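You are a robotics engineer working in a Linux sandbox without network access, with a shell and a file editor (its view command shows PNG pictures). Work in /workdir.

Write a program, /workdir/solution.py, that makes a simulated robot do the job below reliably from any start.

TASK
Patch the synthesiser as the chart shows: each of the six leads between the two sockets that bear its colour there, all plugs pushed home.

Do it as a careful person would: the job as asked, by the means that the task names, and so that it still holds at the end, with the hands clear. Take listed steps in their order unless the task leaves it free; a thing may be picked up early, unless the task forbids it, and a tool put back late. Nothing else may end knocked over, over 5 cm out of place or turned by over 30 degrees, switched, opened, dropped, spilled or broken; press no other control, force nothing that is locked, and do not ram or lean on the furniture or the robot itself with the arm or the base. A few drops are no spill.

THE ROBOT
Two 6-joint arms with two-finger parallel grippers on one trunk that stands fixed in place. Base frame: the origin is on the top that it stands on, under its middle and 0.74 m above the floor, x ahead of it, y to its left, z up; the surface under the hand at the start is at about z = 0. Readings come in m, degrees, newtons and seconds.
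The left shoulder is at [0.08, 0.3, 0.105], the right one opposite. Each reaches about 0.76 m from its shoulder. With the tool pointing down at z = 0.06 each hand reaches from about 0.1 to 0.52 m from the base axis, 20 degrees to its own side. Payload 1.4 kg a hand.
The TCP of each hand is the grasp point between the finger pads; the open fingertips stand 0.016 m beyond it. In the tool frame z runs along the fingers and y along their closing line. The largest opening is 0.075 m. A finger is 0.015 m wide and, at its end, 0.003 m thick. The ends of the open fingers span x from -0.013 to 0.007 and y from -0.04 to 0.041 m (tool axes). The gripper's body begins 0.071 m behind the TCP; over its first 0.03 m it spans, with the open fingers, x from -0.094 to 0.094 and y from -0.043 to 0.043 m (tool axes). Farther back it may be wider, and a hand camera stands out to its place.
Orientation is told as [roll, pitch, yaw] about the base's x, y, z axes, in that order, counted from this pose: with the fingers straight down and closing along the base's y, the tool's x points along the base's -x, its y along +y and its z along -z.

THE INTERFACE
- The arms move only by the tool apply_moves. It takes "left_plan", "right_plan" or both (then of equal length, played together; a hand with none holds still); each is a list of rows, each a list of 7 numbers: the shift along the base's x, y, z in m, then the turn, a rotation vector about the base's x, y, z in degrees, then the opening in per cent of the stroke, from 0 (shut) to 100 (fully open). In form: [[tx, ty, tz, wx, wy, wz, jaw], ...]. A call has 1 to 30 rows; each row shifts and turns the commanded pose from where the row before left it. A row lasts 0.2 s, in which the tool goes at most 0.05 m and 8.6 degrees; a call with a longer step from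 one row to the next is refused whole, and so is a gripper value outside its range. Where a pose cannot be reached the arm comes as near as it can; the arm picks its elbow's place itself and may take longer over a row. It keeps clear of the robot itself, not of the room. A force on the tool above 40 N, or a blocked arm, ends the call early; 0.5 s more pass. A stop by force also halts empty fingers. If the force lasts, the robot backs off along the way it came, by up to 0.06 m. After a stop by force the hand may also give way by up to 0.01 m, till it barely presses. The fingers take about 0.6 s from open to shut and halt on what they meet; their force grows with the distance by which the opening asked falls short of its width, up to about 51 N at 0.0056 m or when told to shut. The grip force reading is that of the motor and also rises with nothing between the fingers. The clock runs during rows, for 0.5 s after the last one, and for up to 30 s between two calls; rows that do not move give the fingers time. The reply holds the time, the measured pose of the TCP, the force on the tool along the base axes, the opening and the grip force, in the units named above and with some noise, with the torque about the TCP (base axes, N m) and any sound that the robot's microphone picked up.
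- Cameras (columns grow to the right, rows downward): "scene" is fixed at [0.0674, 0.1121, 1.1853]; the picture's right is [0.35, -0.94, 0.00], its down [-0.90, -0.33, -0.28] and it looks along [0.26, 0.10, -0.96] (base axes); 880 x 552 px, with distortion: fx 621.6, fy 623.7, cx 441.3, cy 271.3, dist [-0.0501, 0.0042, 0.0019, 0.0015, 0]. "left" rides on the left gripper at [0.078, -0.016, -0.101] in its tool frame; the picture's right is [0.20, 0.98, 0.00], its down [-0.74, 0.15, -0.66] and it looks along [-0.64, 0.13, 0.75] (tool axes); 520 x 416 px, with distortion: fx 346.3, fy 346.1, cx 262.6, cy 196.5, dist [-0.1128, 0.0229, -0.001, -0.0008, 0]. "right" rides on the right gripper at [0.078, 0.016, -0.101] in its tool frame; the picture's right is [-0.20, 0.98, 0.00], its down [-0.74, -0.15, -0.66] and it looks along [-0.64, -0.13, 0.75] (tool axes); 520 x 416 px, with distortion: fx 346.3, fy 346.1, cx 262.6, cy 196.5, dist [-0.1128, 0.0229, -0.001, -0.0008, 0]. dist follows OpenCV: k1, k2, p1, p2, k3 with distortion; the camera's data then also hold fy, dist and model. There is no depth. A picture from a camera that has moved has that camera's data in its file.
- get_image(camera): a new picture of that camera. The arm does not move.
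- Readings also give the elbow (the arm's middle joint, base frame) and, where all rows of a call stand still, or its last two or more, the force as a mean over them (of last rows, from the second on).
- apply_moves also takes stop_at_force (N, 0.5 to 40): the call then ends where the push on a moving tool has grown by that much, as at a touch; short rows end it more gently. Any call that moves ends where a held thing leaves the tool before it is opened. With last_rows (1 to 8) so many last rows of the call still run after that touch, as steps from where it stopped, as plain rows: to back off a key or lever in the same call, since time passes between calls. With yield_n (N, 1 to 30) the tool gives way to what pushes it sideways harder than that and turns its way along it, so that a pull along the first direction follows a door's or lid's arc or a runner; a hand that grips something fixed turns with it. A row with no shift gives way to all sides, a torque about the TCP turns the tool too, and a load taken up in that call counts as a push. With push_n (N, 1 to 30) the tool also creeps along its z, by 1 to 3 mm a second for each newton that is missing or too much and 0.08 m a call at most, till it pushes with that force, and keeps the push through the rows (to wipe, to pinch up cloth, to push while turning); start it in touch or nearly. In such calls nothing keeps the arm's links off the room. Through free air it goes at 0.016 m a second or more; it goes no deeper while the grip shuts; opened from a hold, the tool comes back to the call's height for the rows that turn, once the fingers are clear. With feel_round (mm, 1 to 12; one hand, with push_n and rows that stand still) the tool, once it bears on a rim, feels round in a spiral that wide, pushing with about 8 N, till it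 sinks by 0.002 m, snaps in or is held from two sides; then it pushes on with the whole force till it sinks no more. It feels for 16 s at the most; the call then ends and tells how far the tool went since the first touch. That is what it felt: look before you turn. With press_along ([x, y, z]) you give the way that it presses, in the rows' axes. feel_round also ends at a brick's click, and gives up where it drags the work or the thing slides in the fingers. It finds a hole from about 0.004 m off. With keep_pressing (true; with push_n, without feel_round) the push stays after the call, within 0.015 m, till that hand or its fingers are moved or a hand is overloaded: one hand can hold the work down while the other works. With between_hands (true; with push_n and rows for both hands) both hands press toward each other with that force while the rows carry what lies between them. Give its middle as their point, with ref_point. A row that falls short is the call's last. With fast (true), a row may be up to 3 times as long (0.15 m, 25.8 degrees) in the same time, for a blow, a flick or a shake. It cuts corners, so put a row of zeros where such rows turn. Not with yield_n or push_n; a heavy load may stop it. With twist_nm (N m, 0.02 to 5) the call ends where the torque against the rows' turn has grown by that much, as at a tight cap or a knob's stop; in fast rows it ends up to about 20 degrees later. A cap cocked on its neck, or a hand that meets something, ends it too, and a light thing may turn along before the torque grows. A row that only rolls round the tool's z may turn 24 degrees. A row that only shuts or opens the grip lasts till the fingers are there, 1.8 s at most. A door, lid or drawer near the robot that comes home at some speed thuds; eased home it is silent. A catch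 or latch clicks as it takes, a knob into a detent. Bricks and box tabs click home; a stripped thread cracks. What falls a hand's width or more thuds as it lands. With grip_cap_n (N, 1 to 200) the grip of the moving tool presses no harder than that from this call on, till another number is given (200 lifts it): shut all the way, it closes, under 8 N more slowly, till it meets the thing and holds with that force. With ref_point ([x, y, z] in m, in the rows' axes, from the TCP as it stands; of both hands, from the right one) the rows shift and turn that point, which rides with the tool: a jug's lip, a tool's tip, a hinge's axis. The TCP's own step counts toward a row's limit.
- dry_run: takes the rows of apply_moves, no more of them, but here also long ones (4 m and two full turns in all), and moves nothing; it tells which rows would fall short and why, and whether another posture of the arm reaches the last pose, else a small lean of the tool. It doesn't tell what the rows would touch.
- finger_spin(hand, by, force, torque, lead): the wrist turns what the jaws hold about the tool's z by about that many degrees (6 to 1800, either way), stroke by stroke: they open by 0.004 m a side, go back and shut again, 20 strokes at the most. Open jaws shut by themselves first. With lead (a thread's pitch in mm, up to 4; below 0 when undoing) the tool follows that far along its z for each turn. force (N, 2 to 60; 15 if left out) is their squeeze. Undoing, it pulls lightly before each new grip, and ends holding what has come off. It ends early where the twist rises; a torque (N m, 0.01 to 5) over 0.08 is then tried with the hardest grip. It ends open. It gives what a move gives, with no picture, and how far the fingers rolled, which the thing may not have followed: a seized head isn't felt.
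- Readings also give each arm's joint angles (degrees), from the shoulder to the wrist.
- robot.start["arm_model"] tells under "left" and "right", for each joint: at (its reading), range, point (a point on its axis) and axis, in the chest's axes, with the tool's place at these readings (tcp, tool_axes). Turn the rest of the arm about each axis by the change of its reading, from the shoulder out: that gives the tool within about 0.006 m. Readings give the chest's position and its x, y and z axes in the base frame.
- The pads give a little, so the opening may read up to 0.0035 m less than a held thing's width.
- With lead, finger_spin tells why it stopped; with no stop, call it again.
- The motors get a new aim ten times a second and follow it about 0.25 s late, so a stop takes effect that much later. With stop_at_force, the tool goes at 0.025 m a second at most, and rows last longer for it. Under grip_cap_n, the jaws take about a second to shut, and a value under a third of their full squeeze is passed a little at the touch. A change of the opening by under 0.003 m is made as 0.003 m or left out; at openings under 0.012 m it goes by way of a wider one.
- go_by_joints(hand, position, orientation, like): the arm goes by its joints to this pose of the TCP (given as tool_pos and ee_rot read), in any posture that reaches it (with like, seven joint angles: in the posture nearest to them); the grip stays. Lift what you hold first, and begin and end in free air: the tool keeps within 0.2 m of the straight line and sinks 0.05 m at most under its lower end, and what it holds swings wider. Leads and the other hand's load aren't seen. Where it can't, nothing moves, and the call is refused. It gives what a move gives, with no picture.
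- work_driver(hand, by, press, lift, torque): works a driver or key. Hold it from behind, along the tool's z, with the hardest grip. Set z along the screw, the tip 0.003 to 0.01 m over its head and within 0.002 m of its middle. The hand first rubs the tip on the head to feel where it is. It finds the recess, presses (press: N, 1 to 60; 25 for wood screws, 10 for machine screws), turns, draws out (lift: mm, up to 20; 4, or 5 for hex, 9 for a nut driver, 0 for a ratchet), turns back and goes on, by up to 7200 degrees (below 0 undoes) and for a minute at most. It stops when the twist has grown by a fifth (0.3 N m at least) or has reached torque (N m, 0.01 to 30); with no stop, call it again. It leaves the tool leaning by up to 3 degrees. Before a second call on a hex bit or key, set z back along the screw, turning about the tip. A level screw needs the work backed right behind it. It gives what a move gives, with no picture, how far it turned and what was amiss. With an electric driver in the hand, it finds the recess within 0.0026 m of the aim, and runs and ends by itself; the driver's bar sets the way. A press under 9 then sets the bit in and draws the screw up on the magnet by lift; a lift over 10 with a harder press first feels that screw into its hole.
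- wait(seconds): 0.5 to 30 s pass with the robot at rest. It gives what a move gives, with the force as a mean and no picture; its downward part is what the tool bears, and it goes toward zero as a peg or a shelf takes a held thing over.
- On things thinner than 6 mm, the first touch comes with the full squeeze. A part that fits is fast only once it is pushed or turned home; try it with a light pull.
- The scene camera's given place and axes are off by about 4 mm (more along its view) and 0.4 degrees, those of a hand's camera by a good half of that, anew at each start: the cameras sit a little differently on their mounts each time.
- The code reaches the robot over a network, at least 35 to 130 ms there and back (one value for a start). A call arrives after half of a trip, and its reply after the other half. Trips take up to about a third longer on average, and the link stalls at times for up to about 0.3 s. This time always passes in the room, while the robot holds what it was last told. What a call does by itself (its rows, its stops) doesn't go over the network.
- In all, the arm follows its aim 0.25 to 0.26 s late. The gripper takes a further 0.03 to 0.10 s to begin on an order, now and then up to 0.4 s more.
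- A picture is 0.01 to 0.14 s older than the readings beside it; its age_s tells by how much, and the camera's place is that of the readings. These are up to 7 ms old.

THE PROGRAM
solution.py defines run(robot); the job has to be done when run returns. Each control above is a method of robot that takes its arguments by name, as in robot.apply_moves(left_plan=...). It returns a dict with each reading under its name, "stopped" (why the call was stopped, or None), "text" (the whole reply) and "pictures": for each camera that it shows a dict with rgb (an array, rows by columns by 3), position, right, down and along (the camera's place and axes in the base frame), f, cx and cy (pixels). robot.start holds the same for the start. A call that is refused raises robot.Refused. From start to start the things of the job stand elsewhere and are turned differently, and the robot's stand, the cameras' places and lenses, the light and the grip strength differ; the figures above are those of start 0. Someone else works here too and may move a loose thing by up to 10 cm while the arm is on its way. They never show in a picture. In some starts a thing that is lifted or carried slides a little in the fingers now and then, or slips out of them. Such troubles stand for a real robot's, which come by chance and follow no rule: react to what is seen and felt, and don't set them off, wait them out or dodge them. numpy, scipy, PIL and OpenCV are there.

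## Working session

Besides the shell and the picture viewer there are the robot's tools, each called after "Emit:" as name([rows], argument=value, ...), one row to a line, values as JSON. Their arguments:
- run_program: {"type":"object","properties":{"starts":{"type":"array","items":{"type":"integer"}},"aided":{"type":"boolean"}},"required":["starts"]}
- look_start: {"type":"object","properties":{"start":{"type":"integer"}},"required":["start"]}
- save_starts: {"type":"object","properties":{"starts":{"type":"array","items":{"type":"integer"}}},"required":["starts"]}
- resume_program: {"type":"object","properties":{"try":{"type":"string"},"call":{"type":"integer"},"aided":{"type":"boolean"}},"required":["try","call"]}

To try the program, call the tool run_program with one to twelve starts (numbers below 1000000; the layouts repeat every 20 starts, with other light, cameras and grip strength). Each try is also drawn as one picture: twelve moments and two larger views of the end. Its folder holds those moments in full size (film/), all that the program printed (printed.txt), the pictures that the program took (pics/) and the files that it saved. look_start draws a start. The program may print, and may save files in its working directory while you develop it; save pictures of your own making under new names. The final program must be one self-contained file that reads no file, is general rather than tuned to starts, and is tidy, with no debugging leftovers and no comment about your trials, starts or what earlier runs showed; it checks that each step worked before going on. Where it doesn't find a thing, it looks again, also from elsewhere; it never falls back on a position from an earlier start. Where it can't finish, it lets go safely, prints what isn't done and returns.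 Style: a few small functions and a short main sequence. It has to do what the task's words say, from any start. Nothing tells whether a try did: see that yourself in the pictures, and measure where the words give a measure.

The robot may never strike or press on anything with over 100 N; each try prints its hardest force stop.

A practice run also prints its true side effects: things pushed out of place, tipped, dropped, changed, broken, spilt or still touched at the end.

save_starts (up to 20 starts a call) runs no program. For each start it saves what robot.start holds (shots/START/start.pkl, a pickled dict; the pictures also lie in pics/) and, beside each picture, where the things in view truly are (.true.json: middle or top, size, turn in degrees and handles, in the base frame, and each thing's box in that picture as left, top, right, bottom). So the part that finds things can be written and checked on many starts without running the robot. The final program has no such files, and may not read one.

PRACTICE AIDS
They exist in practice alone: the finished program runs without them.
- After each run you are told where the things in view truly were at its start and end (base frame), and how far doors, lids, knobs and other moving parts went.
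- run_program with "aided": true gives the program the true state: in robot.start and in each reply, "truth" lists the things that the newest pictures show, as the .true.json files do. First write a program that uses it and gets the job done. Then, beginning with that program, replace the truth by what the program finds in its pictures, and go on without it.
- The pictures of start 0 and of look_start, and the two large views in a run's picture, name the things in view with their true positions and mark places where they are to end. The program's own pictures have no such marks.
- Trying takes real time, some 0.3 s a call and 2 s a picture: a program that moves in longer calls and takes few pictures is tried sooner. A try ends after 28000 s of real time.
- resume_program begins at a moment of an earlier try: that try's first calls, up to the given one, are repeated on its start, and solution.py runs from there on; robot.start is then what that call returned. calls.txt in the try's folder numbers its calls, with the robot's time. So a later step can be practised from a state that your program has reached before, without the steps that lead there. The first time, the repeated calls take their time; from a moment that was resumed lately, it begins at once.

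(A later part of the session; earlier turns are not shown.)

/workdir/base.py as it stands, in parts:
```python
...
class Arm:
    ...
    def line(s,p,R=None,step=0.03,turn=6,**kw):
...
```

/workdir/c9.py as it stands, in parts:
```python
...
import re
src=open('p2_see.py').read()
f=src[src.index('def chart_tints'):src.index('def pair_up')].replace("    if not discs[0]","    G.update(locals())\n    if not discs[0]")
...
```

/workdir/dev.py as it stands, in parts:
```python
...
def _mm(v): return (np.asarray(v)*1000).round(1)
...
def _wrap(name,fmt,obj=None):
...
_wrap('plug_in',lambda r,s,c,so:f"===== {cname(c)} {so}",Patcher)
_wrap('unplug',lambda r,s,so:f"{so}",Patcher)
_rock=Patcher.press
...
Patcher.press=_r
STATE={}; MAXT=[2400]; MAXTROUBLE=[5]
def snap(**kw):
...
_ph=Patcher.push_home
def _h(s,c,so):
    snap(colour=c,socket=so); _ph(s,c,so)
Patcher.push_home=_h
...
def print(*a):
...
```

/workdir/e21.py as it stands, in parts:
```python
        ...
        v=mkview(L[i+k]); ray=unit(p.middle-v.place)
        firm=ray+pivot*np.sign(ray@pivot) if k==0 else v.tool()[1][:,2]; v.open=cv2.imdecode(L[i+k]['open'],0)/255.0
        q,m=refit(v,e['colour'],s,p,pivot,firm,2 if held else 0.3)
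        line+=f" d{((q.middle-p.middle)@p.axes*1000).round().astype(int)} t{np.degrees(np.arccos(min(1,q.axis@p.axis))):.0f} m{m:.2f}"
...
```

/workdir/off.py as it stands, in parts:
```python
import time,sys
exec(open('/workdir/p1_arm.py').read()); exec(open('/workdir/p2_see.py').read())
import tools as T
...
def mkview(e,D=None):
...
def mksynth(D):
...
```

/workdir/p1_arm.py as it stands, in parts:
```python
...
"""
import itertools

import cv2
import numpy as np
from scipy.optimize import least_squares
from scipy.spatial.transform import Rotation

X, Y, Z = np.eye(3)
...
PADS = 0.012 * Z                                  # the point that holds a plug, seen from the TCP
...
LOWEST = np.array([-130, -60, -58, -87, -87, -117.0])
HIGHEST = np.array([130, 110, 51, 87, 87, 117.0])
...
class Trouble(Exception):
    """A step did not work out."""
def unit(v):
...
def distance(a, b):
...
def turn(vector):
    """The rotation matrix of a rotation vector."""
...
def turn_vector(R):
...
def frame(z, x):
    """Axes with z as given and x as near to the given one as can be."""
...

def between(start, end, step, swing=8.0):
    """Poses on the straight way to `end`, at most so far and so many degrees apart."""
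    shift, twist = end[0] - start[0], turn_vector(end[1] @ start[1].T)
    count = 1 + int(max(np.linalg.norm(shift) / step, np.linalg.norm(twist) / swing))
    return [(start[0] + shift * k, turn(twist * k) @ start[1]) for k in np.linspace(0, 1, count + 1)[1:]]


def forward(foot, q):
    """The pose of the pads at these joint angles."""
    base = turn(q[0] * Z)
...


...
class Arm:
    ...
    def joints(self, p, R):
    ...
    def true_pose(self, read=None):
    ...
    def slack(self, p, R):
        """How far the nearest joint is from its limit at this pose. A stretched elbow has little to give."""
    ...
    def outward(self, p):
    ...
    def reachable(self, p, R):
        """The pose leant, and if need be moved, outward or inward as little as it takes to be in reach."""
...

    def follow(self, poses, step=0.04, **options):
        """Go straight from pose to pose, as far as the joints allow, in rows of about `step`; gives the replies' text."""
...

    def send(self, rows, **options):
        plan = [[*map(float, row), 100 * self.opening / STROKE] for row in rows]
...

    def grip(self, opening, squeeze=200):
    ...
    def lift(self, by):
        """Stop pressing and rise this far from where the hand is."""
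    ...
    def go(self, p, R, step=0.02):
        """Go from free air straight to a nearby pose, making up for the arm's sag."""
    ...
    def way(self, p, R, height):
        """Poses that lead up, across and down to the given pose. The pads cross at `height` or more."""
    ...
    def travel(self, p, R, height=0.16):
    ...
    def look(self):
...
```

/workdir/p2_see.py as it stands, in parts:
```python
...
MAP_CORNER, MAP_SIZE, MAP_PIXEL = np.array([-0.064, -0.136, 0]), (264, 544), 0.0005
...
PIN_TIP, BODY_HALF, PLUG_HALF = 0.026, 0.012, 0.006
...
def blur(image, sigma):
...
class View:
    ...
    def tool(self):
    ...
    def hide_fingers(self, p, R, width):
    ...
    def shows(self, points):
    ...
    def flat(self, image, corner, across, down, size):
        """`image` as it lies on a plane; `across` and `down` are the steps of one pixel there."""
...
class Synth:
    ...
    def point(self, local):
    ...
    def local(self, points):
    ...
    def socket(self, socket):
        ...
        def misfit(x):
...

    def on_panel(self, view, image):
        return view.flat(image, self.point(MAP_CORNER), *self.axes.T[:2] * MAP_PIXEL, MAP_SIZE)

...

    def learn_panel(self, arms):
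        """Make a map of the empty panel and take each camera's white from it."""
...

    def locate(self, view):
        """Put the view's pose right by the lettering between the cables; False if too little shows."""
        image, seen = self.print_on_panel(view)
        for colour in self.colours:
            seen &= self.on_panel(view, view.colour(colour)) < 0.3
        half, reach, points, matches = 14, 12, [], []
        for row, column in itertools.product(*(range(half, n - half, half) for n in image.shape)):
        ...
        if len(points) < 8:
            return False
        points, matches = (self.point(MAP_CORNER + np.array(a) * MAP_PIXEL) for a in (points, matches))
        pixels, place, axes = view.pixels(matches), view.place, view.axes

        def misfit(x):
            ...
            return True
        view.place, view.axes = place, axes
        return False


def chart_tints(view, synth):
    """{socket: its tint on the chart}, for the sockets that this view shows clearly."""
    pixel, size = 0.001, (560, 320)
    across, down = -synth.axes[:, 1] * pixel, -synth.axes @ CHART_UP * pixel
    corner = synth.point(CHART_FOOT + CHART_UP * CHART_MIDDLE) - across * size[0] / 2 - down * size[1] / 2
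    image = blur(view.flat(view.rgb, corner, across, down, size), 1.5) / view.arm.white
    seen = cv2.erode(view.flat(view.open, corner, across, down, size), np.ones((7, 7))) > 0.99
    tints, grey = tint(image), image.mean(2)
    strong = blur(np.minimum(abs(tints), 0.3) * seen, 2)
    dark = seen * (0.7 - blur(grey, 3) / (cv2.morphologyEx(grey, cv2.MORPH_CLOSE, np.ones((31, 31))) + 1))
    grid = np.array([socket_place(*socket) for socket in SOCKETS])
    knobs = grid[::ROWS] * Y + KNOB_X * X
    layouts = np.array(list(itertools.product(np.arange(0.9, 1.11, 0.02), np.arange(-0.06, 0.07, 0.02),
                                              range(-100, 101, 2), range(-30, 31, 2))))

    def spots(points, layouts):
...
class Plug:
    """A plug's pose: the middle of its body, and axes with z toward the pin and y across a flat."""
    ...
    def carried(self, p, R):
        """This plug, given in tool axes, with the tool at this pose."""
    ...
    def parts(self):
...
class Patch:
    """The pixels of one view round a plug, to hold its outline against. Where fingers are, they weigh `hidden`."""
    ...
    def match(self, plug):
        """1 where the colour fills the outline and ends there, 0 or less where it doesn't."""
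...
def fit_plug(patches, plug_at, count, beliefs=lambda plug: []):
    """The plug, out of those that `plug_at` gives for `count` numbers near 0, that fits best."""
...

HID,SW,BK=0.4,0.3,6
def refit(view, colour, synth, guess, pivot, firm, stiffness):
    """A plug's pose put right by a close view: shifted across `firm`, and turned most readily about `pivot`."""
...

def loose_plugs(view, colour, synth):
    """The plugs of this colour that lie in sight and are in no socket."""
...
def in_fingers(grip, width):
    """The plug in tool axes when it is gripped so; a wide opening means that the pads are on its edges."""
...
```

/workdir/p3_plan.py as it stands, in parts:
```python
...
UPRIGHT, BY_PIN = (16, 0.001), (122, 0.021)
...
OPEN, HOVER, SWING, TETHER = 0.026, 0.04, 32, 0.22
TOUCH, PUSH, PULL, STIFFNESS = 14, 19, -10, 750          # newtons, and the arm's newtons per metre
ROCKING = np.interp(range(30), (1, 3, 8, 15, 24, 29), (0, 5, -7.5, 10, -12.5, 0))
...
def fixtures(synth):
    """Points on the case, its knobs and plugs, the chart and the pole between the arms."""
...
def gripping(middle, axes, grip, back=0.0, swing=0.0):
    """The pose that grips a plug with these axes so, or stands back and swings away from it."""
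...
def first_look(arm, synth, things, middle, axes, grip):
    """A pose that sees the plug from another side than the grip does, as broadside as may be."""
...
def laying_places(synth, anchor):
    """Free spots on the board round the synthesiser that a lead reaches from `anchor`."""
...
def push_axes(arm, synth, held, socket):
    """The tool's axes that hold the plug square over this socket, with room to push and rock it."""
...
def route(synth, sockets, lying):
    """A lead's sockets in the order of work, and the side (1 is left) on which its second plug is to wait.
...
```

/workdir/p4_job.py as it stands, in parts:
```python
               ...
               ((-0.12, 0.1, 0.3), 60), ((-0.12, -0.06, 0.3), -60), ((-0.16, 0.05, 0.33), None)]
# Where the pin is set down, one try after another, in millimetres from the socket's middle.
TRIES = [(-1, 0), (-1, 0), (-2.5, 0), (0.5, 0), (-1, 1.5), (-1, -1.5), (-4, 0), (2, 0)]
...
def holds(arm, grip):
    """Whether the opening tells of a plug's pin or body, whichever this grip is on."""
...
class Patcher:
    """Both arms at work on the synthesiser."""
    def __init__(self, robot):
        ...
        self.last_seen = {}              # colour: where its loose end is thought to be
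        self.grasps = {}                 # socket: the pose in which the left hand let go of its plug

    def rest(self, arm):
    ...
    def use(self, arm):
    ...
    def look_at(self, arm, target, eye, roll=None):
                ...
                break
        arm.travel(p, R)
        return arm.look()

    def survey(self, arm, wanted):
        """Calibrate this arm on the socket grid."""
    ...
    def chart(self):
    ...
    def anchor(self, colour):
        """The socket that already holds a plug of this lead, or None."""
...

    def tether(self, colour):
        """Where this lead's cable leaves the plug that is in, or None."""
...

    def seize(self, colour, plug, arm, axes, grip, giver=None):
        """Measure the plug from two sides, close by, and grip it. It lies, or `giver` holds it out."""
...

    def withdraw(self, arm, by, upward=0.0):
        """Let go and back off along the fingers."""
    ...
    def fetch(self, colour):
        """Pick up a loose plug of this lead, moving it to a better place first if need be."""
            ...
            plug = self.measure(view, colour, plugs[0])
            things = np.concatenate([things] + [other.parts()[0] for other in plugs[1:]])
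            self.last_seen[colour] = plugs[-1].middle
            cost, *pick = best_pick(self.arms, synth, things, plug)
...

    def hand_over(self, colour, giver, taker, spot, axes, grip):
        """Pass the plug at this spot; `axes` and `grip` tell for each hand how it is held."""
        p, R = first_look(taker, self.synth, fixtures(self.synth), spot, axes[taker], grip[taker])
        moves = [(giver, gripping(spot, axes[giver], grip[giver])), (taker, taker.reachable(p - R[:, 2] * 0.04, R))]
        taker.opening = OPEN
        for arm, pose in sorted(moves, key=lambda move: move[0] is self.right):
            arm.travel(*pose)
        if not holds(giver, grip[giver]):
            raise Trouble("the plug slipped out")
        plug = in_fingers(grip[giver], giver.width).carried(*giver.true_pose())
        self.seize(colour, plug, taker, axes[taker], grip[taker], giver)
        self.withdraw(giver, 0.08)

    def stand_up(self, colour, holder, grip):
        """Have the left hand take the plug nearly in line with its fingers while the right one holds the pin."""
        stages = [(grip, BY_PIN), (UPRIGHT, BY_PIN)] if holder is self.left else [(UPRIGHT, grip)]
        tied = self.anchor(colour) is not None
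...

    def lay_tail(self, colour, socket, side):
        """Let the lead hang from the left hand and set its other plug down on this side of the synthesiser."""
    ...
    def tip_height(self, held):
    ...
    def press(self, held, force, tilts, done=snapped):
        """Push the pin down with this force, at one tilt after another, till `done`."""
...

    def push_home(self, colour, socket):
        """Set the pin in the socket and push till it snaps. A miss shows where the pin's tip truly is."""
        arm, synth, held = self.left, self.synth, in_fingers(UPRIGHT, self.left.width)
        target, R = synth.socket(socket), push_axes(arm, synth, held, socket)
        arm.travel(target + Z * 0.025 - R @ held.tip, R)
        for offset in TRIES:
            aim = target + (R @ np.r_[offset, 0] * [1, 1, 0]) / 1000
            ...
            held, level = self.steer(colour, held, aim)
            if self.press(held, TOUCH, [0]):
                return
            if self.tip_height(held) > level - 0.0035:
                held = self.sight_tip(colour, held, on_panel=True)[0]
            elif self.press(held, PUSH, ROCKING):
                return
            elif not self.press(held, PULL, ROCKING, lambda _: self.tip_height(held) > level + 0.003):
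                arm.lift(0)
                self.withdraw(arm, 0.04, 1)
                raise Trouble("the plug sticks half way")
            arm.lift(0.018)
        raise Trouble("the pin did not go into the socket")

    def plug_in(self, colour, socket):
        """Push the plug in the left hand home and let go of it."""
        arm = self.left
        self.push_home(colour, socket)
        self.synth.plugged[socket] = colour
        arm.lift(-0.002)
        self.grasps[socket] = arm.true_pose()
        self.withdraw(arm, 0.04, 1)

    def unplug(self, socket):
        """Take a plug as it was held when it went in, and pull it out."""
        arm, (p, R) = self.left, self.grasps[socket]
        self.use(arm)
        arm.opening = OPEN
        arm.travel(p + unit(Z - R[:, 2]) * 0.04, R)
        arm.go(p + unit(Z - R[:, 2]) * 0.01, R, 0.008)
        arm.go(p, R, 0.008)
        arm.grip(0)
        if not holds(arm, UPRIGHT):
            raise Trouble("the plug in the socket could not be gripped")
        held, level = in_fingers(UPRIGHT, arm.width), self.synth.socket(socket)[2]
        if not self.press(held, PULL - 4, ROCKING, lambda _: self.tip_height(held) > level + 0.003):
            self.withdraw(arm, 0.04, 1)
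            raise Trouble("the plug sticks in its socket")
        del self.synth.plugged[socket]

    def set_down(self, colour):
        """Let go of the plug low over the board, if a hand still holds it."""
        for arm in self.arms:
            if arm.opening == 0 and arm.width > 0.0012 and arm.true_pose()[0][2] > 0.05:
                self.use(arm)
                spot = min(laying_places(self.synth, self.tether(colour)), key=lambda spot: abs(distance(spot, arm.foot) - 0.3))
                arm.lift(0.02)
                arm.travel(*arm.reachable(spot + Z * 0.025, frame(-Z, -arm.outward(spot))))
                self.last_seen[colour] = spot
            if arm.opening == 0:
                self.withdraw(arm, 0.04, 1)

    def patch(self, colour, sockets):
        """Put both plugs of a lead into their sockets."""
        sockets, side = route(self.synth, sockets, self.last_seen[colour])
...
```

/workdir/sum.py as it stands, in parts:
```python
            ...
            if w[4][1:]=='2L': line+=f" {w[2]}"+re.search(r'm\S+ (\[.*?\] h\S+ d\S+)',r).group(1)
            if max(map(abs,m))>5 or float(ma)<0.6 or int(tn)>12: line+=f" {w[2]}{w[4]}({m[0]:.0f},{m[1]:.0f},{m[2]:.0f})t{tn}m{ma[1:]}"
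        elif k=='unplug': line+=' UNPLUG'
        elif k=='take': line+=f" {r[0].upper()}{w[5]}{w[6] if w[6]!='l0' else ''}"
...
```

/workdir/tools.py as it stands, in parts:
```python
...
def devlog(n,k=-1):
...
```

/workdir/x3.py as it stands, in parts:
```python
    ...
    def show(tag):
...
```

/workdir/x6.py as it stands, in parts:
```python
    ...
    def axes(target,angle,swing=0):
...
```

```bash
cd /workdir
python3 - <<'E'
s=open('p1_arm.py').read()
old=s[s.index("def between(start"):s.index("def forward(foot")]
s=s.replace(old,'''def paced(path, step):
    """Poses along a path, one for each row. They slow down toward its end, so that the hand does not shake there."""
    places, turns = np.array([p for p, _ in path]), Rotation.from_matrix([R for _, R in path])
    lengths = np.maximum(np.linalg.norm(np.diff(places, axis=0), axis=1) / step,
                         np.degrees((turns[1:] * turns[:-1].inv()).magnitude()) / 6)
    marks = np.cumsum(np.r_[0, lengths + 1e-6])
    stops = marks[-1] - np.cumsum(np.minimum(1, 0.13 * np.arange(marks[-1] + 9)))
    stops = stops[stops > 0][::-1]
    return zip(interp1d(marks, places, axis=0)(stops), Slerp(marks, turns)(stops).as_matrix())


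''')
s=s.replace("from scipy.spatial.transform import Rotation\n","from scipy.spatial.transform import Rotation, Slerp\n").replace("from scipy.optimize","from scipy.interpolate import interp1d\nfrom scipy.optimize")
old=s[s.index("    def follow(self, poses"):s.index("    def send(self, rows")]
s=s.replace(old,'''    def follow(self, poses, step=0.035, **options):
        """Go straight from pose to pose, as far as the joints allow, in rows of `step`; gives the replies' text."""
        rows, (p0, R0) = [], self.aim
        for pose in paced([self.true_pose(self.aim), *poses], step):
            if self.slack(*pose) < -10:
                raise Trouble(f"the {self.name} hand cannot reach {np.round(pose[0], 3)}")
            p1, R1 = forward(self.foot, np.clip(self.joints(*pose), LOWEST, HIGHEST))
            shift, twist = p1 - R1 @ PADS - p0 + R0 @ PADS, turn_vector(R1 @ R0.T)
            count = 1 + int(max(np.linalg.norm(shift) / 0.045, np.linalg.norm(twist) / 8))
            rows += [np.r_[shift, twist] / count] * count
            p0, R0 = p1, R1
        self.aim = p0, R0
        return "".join(self.send(rows[i:i + 30], **options) for i in range(0, len(rows), 30))

''')
open('p1_arm.py','w').write(s)
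s=open('p2_see.py').read()
old=s[s.index("HID,SW,BK="):s.index("def loose_plugs(")]
s=s.replace(old,'''def refit(view, colour, synth, guess, pivot, sure, stiffness):
    """A plug's pose put right by a close view.

    One view tells no distance, so the plug is shifted least along the line of sight and along `sure`.
    `stiffness` is how hard it is to turn about `pivot`, and how hard the other way."""
    patch = Patch(view, colour, synth.colours, guess.middle, 0.034, hidden=0.4)
    sight = unit(guess.middle - view.place)
    shifts = frame(sight + sure * np.sign(sure @ sight), view.axes[:, 0])[:, :2] * 0.002
    sideways = unit(np.cross(pivot, guess.axis))

    def varied(x):
        R = turn(5 * (pivot * x[2] + sideways * x[3]))
        return Plug(guess.middle + shifts @ x[:2], R @ guess.axis, R @ guess.axes[:, 1])

    def beliefs(plug):
        """It has not turned much, and fingers hide its back rather than its front."""
        turned = np.array([sideways, pivot]) @ (plug.axis - guess.axis)
        return np.r_[turned * stiffness, 6 * ((plug.middle - guess.middle) @ guess.axis + 0.03)]

    def rough(x):
        return np.square(np.r_[patch.misfit(varied(x), 4), beliefs(varied(x)), x * 0.02]).sum()

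    start = min(map(np.array, itertools.product(range(-8, 9, 2), range(-8, 9, 2), range(-9, 10, 3), [0])), key=rough)
    plug = fit_plug([patch], lambda x: varied(start + x), 4, beliefs)
    return plug, patch.match(plug)


''')
s=s.replace("np.square(np.r_[patch.misfit(varied(x), 4), beliefs(varied(x)), x * 0.02]).sum()","np.square(np.r_[patch.misfit(plug, 4), beliefs(plug), x * 0.02]).sum()").replace("    def rough(x):\n","    def rough(x):\n        plug = varied(x)\n")
open('p2_see.py','w').write(s)
s=open('e21.py').read()
s=s.replace("firm=ray+pivot*np.sign(ray@pivot) if k==0 else v.tool()[1][:,2];","sure=pivot if k==0 or not held else p.axis;")
s=s.replace("pivot,firm,2 if held else 0.3)","pivot,sure,((0.3,2) if held else (0.2,0.3)) if k==0 else ((1,2) if held else (0.4,0.6)))")
open('e21.py','w').write(s)
E
time python3 e21.py 038_start0,038_start3,038_start7 L 1
```

```text
038_start0
24 rL red d[0 2 2] t12 m0.91 d[0 -1 1] t8 m0.77 err[-2 2 1] old[1 3 -2] tilt87/90 yaw0
28 rL red d[0 1 2] t11 m0.92 d[-1 -1 -4] t7 m0.75 err[0 2 -4] old[-2 2 0] tilt87/90 yaw1
42 lL red d[0 -1 -1] t11 m0.90 d[0 0 0] t3 m0.88 err[-5 0 2] old[-5 0 2] tilt84/80 yaw-66
85 lL red d[-1 -4 0] t3 m0.83 d[0 2 -1] t4 m0.90 err[-3 -4 -4] old[-6 -4 -2] tilt87/90 yaw-2
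94 lL red d[0 -1 -1] t2 m0.82 d[0 -1 1] t4 m0.91 err[1 -5 -4] old[0 -5 -4] tilt83/90 yaw-3
104 lL red d[-1 -2 0] t5 m0.80 d[0 1 -1] t2 m0.83 err[-3 -4 -3] old[-3 -4 -2] tilt74/108 yaw3
038_start3
21 rL red d[0 -1 0] t12 m0.92 d[-1 -1 -2] t4 m0.77 err[3 -2 -3] old[2 -1 -1] tilt85/90 yaw1
27 lL red d[0 0 0] t1 m0.80 d[0 1 -1] t1 m0.89 err[-5 0 1] old[-3 0 0] tilt90/90 yaw1
42 lL red d[0 2 1] t3 m0.89 d[0 -1 -1] t2 m0.87 err[-2 0 3] old[-3 0 4] tilt86/90 yaw3
53 lL yel d[0 2 3] t3 m0.79 d[-1 0 -2] t3 m0.87 err[-1 -3 -1] old[-4 -3 1] tilt88/90 yaw-1
63 lL yel d[0 1 0] t4 m0.78 d[0 -1 -2] t0 m0.90 err[-1 -2 1] old[-3 -1 3] tilt82/82 yaw31
78 rL blu d[0 0 2] t11 m0.91 d[-1 0 -3] t9 m0.76 err[2 0 -1] old[2 0 1] tilt89/90 yaw-0
84 lL blu d[0 -1 0] t7 m0.93 d[0 1 -1] t2 m0.87 err[-2 -2 -5] old[-4 -2 -4] tilt73/87 yaw1
108 lL blu d[0 1 0] t2 m0.93 d[0 -1 0] t2 m0.91 err[-3 0 -5] old[-3 0 -5] tilt78/82 yaw-1
123 rL pur d[0 -2 1] t6 m0.89 d[-1 0 -2] t6 m0.79 err[2 -1 -1] old[2 0 1] tilt88/90 yaw1
129 lL pur d[0 1 1] t7 m0.92 d[0 0 1] t1 m0.93 err[-5 -1 -1] old[-7 -1 -1] tilt53/61 yaw9
038_start7
19 rL red d[0 -1 0] t15 m0.90 d[-1 1 -2] t10 m0.75 err[0 2 -1] old[0 1 1] tilt87/90 yaw0
27 lL red d[0 1 3] t6 m0.90 d[0 -1 -3] t0 m0.87 err[1 0 -1] old[-2 1 1] tilt80/86 yaw-1
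40 lL yel d[0 2 1] t5 m0.85 d[0 -3 0] t3 m0.87 err[-1 -1 0] old[-5 0 2] tilt90/90 yaw-1
47 lL yel d[-1 3 0] t12 m0.76 d[0 -1 0] t36 m0.82 err[3 2 1] old[0 3 -4] tilt71/90 yaw5
55 lL yel d[-1 -3 -2] t29 m0.82 d[2 3 -1] t20 m0.90 err[2 -2 -2] old[-2 -1 -3] tilt39/60 yaw-26
69 lL yel d[0 0 -2] t6 m0.92 d[-1 -1 2] t6 m0.88 err[1 1 0] old[-2 1 -3] tilt89/90 yaw1
83 rL blu d[0 -1 1] t7 m0.75 d[0 1 0] t2 m0.80 err[1 1 1] old[2 1 0] tilt84/90 yaw-1
95 lL blu d[0 1 -1] t10 m0.93 d[0 0 -1] t7 m0.89 err[0 1 -4] old[-3 1 -2] tilt78/90 yaw2
106 rL pur d[0 -1 0] t8 m0.89 d[0 1 0] t15 m0.86 err[0 0 1] old[0 0 1] tilt83/90 yaw-2
116 lL pur d[-1 8 -1] t5 m0.60 d[2 0 -3] t7 m0.53 err[0 7 -5] old[-2 7 1] tilt90/77 yaw-87
120 lL pur d[-2 9 0] t4 m0.61 d[2 0 -2] t9 m0.62 err[-2 6 -4] old[-3 6 0] tilt87/77 yaw-74
real	0m50.339s
user	0m50.088s
sys	0m0.624s
```

View /workdir/tmp/s.png

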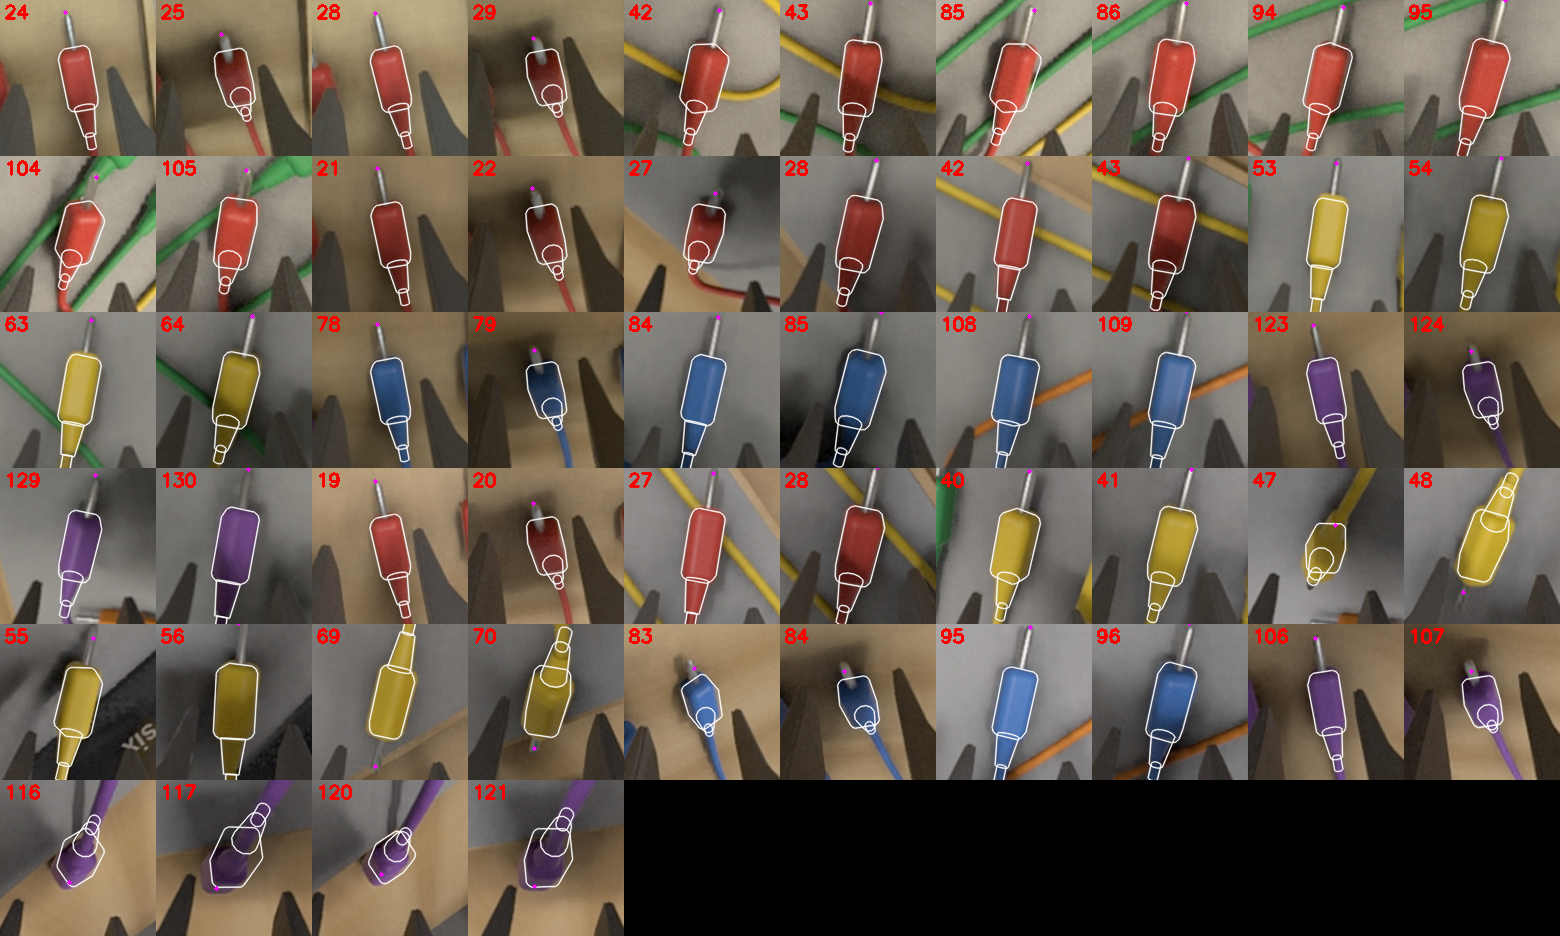

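```bash
cd /workdir && python3 - <<'E'
s=open('p2_see.py').read()
old=s[s.index("    def on_panel(self"):s.index("    def learn_panel(")]
s=s.replace(old,'''    def on_panel(self, view, image, margin=0):
        corner = self.point(MAP_CORNER - (X + Y) * margin * MAP_PIXEL)
        return view.flat(image, corner, *self.axes.T[:2] * MAP_PIXEL, np.add(MAP_SIZE, 2 * margin))

    def print_on_panel(self, view, margin=0):
        """The panel's lettering from above, free of light and shade, and where it is in sight."""
        grey = self.on_panel(view, view.rgb.mean(2), margin)
        paper = blur(cv2.dilate(grey, np.ones((15, 15))), 5)
        bare = view.open * (sum(view.colour(colour) for colour in self.colours) < 0.3)
        return grey / (paper + 1), cv2.erode(self.on_panel(view, bare, margin), np.ones((3, 3))) > 0.99

''')
s=s.replace('''        image, seen = self.print_on_panel(view)
        for colour in self.colours:
            seen &= self.on_panel(view, view.colour(colour)) < 0.3
''','''        image, seen = self.print_on_panel(view)
''')
s=s.replace('''        view.place, view.axes = place, axes
        return False

''','''        view.place, view.axes = place, axes
        return False

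    def seek(self, view):
        """Find the panel anew, as after a push to the synthesiser; False if it does not show."""
        origin, axes, margin, fits = self.origin, self.axes, 240, []
        for swing in np.arange(-30, 31, 1.5):
            self.axes = turn(Z * swing) @ axes
            image, seen = self.print_on_panel(view, margin)
            scores = cv2.matchTemplate(blur(np.where(seen, image, 1), 2), blur(self.map, 2), cv2.TM_CCOEFF_NORMED)
            _, score, _, at = cv2.minMaxLoc(scores)
            fits.append((score, self.point(np.r_[np.subtract(at, margin), 0] * MAP_PIXEL), self.axes))
        _, self.origin, self.axes = max(fits, key=lambda fit: fit[0])
        if self.locate(view):
            return True
        self.origin, self.axes = origin, axes
        return False

''')
s+='''

def seated(view, synth, socket):
    """Whether the view shows this socket's plug standing in it, and all the way down."""
    plugs = [Plug(synth.socket(socket) + Z * (BODY_HALF + gap), -synth.axes[:, 2], Y) for gap in (0, 0.004, 0.008, 0.012)]
    patch = Patch(view, synth.plugged[socket], synth.colours, plugs[0].middle)
    best = min(plugs, key=lambda plug: np.square(patch.misfit(plug)).sum())
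    return best is plugs[0] and patch.match(best) > 0.5
'''
open('p2_see.py','w').write(s)

s=open('p1_arm.py').read()
s=s.replace("import itertools\n","import itertools\nfrom contextlib import suppress\n")
open('p1_arm.py','w').write(s)

s=open('p4_job.py').read()
s=s.replace('''# Where the pin is set''','''CHECK_VIEWS = [((-0.2, 0, 0.24), None), ((-0.17, 0.14, 0.24), None), ((-0.17, -0.14, 0.24), None),
               ((-0.05, 0.22, 0.24), 60), ((-0.05, -0.22, 0.24), -60), ((-0.12, 0, 0.3), 100)]
# Where the pin is set''')
s=s.replace('''        self.grasps = {}                 # socket: the pose in which the left hand let go of its plug
''','''        self.grasps = {}                 # socket: the left hand's pose at its plug, in the synthesiser's axes
        self.redo = set()                # sockets whose plugs are to be pulled out and put in again
''')
s=s.replace('''        arm.travel(p, R)
        return arm.look()
''','''        with suppress(Trouble):          # any pose near the wanted one gives a view
            arm.travel(p, R)
        return arm.look()
''')
old=s[s.index("    def seize(self"):s.index("    def withdraw(self")]
s=s.replace(old,'''    def close_look(self, colour, plug, arm, giver, first):
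        """The plug's pose put right from where this hand is. It lies, or `giver` holds it out."""
        view = arm.look()
        if giver:
            view.hide_fingers(*giver.true_pose(), giver.width)
            pivot = giver.true_pose()[1][:, 1]
            freedom = (pivot, pivot, (0.3, 2)) if first else (pivot, plug.axis, (1, 2))
        else:
            freedom = Z, Z, (0.2, 0.6) if first else (0.4, 0.6)
        plug, match = refit(view, colour, self.synth, plug, *freedom)
        if match < 0.35:
            raise Trouble("the plug is not where it should be")
        return plug

    def seize(self, colour, plug, arm, axes, grip, giver=None):
        """Measure the plug from two sides, close by, till it is where it was expected, and grip it."""
        further, deeper = 0.0, 0.0 if grip == UPRIGHT else 0.004 * np.sign(grip[0])
        for _ in range(3):
            pose = first_look(arm, self.synth, fixtures(self.synth), plug.middle, axes, grip)
            for looks in range(4):
                arm.go(*pose)
                expected, plug = plug, self.close_look(colour, plug, arm, giver, not looks)
                middle = plug.middle + plug.axis * further + (plug.axis - axes[:, 2]) * grip[1]
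                aligned = frame(plug.axis, axes[:, 0])
                if min(arm.slack(*gripping(plug.middle, aligned, grip, way)) for way in (-0.004, 0.02)) > 1:
                    middle, axes = plug.middle + plug.axis * further, aligned
                pose = gripping(middle, axes, grip, 0.02)
                if looks and distance(plug.tip, expected.tip) < 0.005:
                    break
            arm.go(*gripping(middle, axes, grip, 0.008))
            arm.go(*gripping(middle - axes[:, 0] * deeper, axes, grip), 0.008)
            arm.grip(0)
            if holds(arm, grip):
                return
            further += 0.003 * (grip[1] > BODY_HALF and arm.width > 0.005)
            self.withdraw(arm, 0.03)
            arm.grip(OPEN)
        raise Trouble(f"the {arm.name} hand did not get hold of the plug")

''')
s=s.replace('''            things = np.concatenate([things] + [other.parts()[0] for other in plugs[1:]])
''','''            others = [other for lead in synth.colours if lead != colour and self.wants(lead)
                      for other in loose_plugs(view, lead, synth)]
            things = np.concatenate([things] + [other.parts()[0] for other in plugs[1:] + others])
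''')
s=s.replace('''    def tether(self, colour):''','''    def wants(self, colour):
        """How many plugs of this lead are still loose."""
        return 2 - list(self.synth.plugged.values()).count(colour)

    def tether(self, colour):''')
old=s[s.index("    def hand_over(self"):s.index("    def lay_tail(self")]
s=s.replace(old,'''    def hand_over(self, colour, giver, taker, spot, axes, grip):
        """Pass the plug at this spot; `axes` and `grip` tell for each hand how it is held."""
        p, R = first_look(taker, self.synth, fixtures(self.synth), spot, axes[taker], grip[taker])
        moves = [(giver, gripping(spot, axes[giver], grip[giver])), (taker, taker.reachable(p - R[:, 2] * 0.04, R))]
        if distance(taker.true_pose()[0], spot) < 0.12:
            moves.reverse()
        taker.opening = OPEN
        for arm, pose in moves:
            arm.travel(*pose)
        if not holds(giver, grip[giver]):
            raise Trouble("the plug slipped out")
        plug = in_fingers(grip[giver], giver.width).carried(*giver.true_pose())
        self.seize(colour, plug, taker, axes[taker], grip[taker], giver)
        self.withdraw(giver, 0.08)

'''+s[s.index("    def stand_up(self"):s.index("    def lay_tail(self")])
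s=s.replace('''    def push_home(self, colour, socket):
        """Set the pin in the socket and push till it snaps. A miss shows where the pin's tip truly is."""
        arm, synth, held = self.left, self.synth, in_fingers(UPRIGHT, self.left.width)
        target, R = synth.socket(socket), push_axes(arm, synth, held, socket)
        arm.travel(target + Z * 0.025 - R @ held.tip, R)
''','''    def hover(self, held, socket):
        """Bring the plug over the socket, making sure that the synthesiser is still there; gives the tool's axes."""
        arm, synth = self.left, self.synth
        for height in (0.08, 0.13, 0.16):
            R = push_axes(arm, synth, held, socket)
            arm.travel(synth.socket(socket) + Z * 0.03 - R @ held.tip, R)
            if synth.locate(arm.look()):
                return R
            arm.travel(*arm.reachable(synth.socket(socket) + Z * height - R @ held.tip, R))
            synth.seek(arm.look())
        raise Trouble("the panel is not where it was")

    def push_home(self, colour, socket):
        """Set the pin in the socket and push till it snaps; False if it sticks. A miss shows where its tip truly is."""
        arm, held = self.left, in_fingers(UPRIGHT, self.left.width)
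        R, target = self.hover(held, socket), self.synth.socket(socket)
''')
s=s.replace('''            if self.press(held, TOUCH, [0]):
                return
''','''            if self.press(held, TOUCH, [0]):
                return True
''').replace('''            elif self.press(held, PUSH, ROCKING):
                return
''','''            elif self.press(held, PUSH, ROCKING):
                return True
''').replace('''                arm.lift(0)
                self.withdraw(arm, 0.04, 1)
                raise Trouble("the plug sticks half way")
''','''                return False
''')
old=s[s.index("    def plug_in(self"):]
s=s.replace(old,'''    def plug_in(self, colour, socket):
        """Push the plug in the left hand home and let go of it."""
        arm, synth = self.left, self.synth
        if not self.push_home(colour, socket):
            self.redo.add(socket)
        synth.plugged[socket] = colour
        arm.lift(-0.002)
        p, R = arm.true_pose()
        self.grasps[socket] = synth.local(p), synth.axes.T @ R
        self.withdraw(arm, 0.04, 1)

    def unplug(self, socket):
        """Take a plug as it was held when it went in, and pull it out."""
        arm, synth = self.left, self.synth
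        p, R = synth.point(self.grasps[socket][0]), synth.axes @ self.grasps[socket][1]
        self.use(arm)
        arm.opening = OPEN
        arm.travel(p + unit(Z - R[:, 2]) * 0.04, R)
        arm.go(p + unit(Z - R[:, 2]) * 0.01, R, 0.008)
        arm.go(p, R, 0.008)
        arm.grip(0)
        held, level = in_fingers(UPRIGHT, arm.width), synth.socket(socket)[2]
        if holds(arm, UPRIGHT) and not self.press(held, PULL - 4, ROCKING, lambda _: self.tip_height(held) > level + 0.003):
            arm.lift(0)
            self.withdraw(arm, 0.04, 1)
            raise Trouble("the plug sticks in its socket")
        del synth.plugged[socket]
        self.redo.remove(socket)
        if not holds(arm, UPRIGHT):
            raise Trouble("the plug has come out of its socket")

    def set_down(self, colour):
        """Let go of the plug low over the board, if a hand still holds it."""
        for arm in self.arms[::-1]:
            other = self.right if arm is self.left else self.left
            if arm.opening == 0 < other.opening and arm.width > 0.0012 and arm.true_pose()[0][2] > 0.05:
                spot = min(laying_places(self.synth, self.tether(colour)), key=lambda spot: abs(distance(spot, arm.foot) - 0.3))
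                self.last_seen[colour] = spot
                with suppress(Trouble):
                    self.use(arm)
                    arm.lift(0.02)
                    arm.travel(*arm.reachable(spot + Z * 0.025, frame(-Z, -arm.outward(spot))))
            if arm.opening == 0:
                with suppress(Trouble):
                    self.withdraw(arm, 0.04, 1)

    def patch(self, colour, sockets):
        """Put both plugs of a lead into their sockets."""
        for _ in range(8):
            redo = [socket for socket in sockets if socket in self.redo]
            if not redo and not self.wants(colour):
                return
            try:
                if redo:
                    self.unplug(redo[0])
                else:
                    self.stand_up(colour, *self.fetch(colour))
                if not self.anchor(colour):
                    sockets, side = route(self.synth, sockets, self.last_seen[colour])
                    self.lay_tail(colour, sockets[0], side)
                self.plug_in(colour, next(socket for socket in sockets if socket not in self.synth.plugged))
            except Trouble as trouble:
                print(f"Lead between sockets {sockets[0]} and {sockets[1]}: {trouble}.")
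                if isinstance(trouble, OutOfReach) and self.anchor(colour):
                    self.redo.add(self.anchor(colour))
                self.set_down(colour)

    def inspect(self):
        """Look over the panel from several sides; a plug that is not seen fully home is to be put in again."""
        synth, unseen = self.synth, set(self.synth.plugged)
        for eye, roll in CHECK_VIEWS:
            view = self.look_at(self.left, synth.origin, synth.origin + eye, roll)
            if synth.locate(view) or synth.seek(view):
                unseen = {socket for socket in unseen if not seated(view, synth, socket)}
            if not unseen:
                return
        self.redo |= unseen

    def unfinished(self, leads):
        return [socket for sockets in leads.values() for socket in sockets if socket in self.redo or socket not in self.synth.plugged]


def run(robot):
    job = Patcher(robot)
    try:
        job.survey(job.left, 7)
        job.synth.learn_panel(job.arms[:1])
        leads = job.chart()
        job.survey(job.right, 6)
        job.synth.learn_panel(job.arms)
        for _ in range(3):
            for colour, sockets in sorted(leads.items(), key=lambda lead: np.sum(lead[1], axis=0)[1]):
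                job.patch(colour, sockets)
            job.inspect()
            if not job.unfinished(leads):
                break
        else:
            print(f"Not done: no plug is home in the sockets {job.unfinished(leads)}, given as (column, row).")
    except Trouble as trouble:
        print(f"Not done: {trouble}.")
    for arm in job.arms:
        with suppress(Trouble):
            job.rest(arm)
''')
open('p4_job.py','w').write(s)

s=open('dev.py').read()
s=s.replace("snap(colour=c,socket=so); _ph(s,c,so)","snap(colour=c,socket=so); return _ph(s,c,so)")
s=s.replace("_wrap('unplug'","_wrap('seek',lambda r,s,v:f'{r} {_mm(s.origin)}',Synth)\n_wrap('seated',lambda r,v,s,so:not r and f'{so} no')\n_wrap('inspect',lambda r,s:f'redo {s.redo} n{len(s.synth.plugged)}',Patcher)\n_wrap('unplug'")
s=s.replace("MAXT=[2400]; MAXTROUBLE=[5]","MAXT=[3300]; MAXTROUBLE=[6]")
open('dev.py','w').write(s)
s=open('sum.py').read()
s=s.replace("""if w[4][1:]=='2L': line+=f" {w[2]}"+re.search(r'm\\S+ (\\[.*?\\] h\\S+ d\\S+)',r).group(1)""","""if w[4][1:]=='L' and line.endswith(':'): line+=f" {w[2]}"+re.search(r'm\\S+ (\\[.*?\\] h\\S+ d\\S+)',r).group(1)""")
s=s.replace("max(map(abs,m))>5 or float(ma)<0.6 or int(tn)>12","max(map(abs,m))>7 or float(ma)<0.6 or int(tn)>20")
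s=s.replace("        elif k=='unplug'","        elif k in('seek','inspect'): line+=f' {k.upper()} {r}'\n        elif k=='unplug'")
open('sum.py','w').write(s)
E
./build.sh p3_plan.py p4_job.py dev.py && cat > t23.py <<'E'
from off import *
D=T.devlog('037_start10'); s=mksynth(D); o,ax=s.origin.copy(),s.axes.copy(); rng=np.random.default_rng(0)
for i in (21,46,89,143,153,167):
    e=D['log'][i]; v=mkview(e); s.plugged=e['plugged']
    s.origin,s.axes=o,ax; loc=s.locate(mkview(e))
    s.origin=o+np.r_[rng.uniform(-.07,.07,2),0]; s.axes=turn(Z*rng.uniform(-20,20))@ax
    t=time.time(); r=s.seek(v); print(i,loc,r,((s.origin-o)*1000).round(1),turn_vector(s.axes@ax.T).round(1),round(time.time()-t,1))
s.origin,s.axes=o,ax
for i in (143,153,167):
    e=D['log'][i]; v=mkview(e); s.plugged=e['plugged']; s.locate(v)
    print(i,[(k,seated(v,s,k)) for k in s.plugged if v.shows(s.socket(k))])
E
python3 t23.py
```

```text
21 True True [0.7 0.7 0.2] [-0.   0.  -0.4] 4.1
46 True True [ 1.9  0.8 -0.9] [ 0. -0.  0.] 3.5
89 True True [ 1.8 -0.9  0.2] [-0.   0.   0.2] 3.6
143 True True [ 1.2 -0.5  0.8] [-0.  -0.  -0.4] 3.4
153 True True [ 1.  -0.7  0.6] [0.  0.  0.2] 3.4
167 True True [ 2.6 -0.3 -0.6] [-0.  -0.   0.2] 3.2
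143 [((1, 0), False), ((4, 0), np.True_), ((1, 1), np.True_), ((5, 1), np.True_)]
153 [((3, 0), False), ((5, 1), np.True_), ((3, 1), False)]
167 [((3, 0), False), ((4, 0), np.True_), ((5, 1), False)]
```

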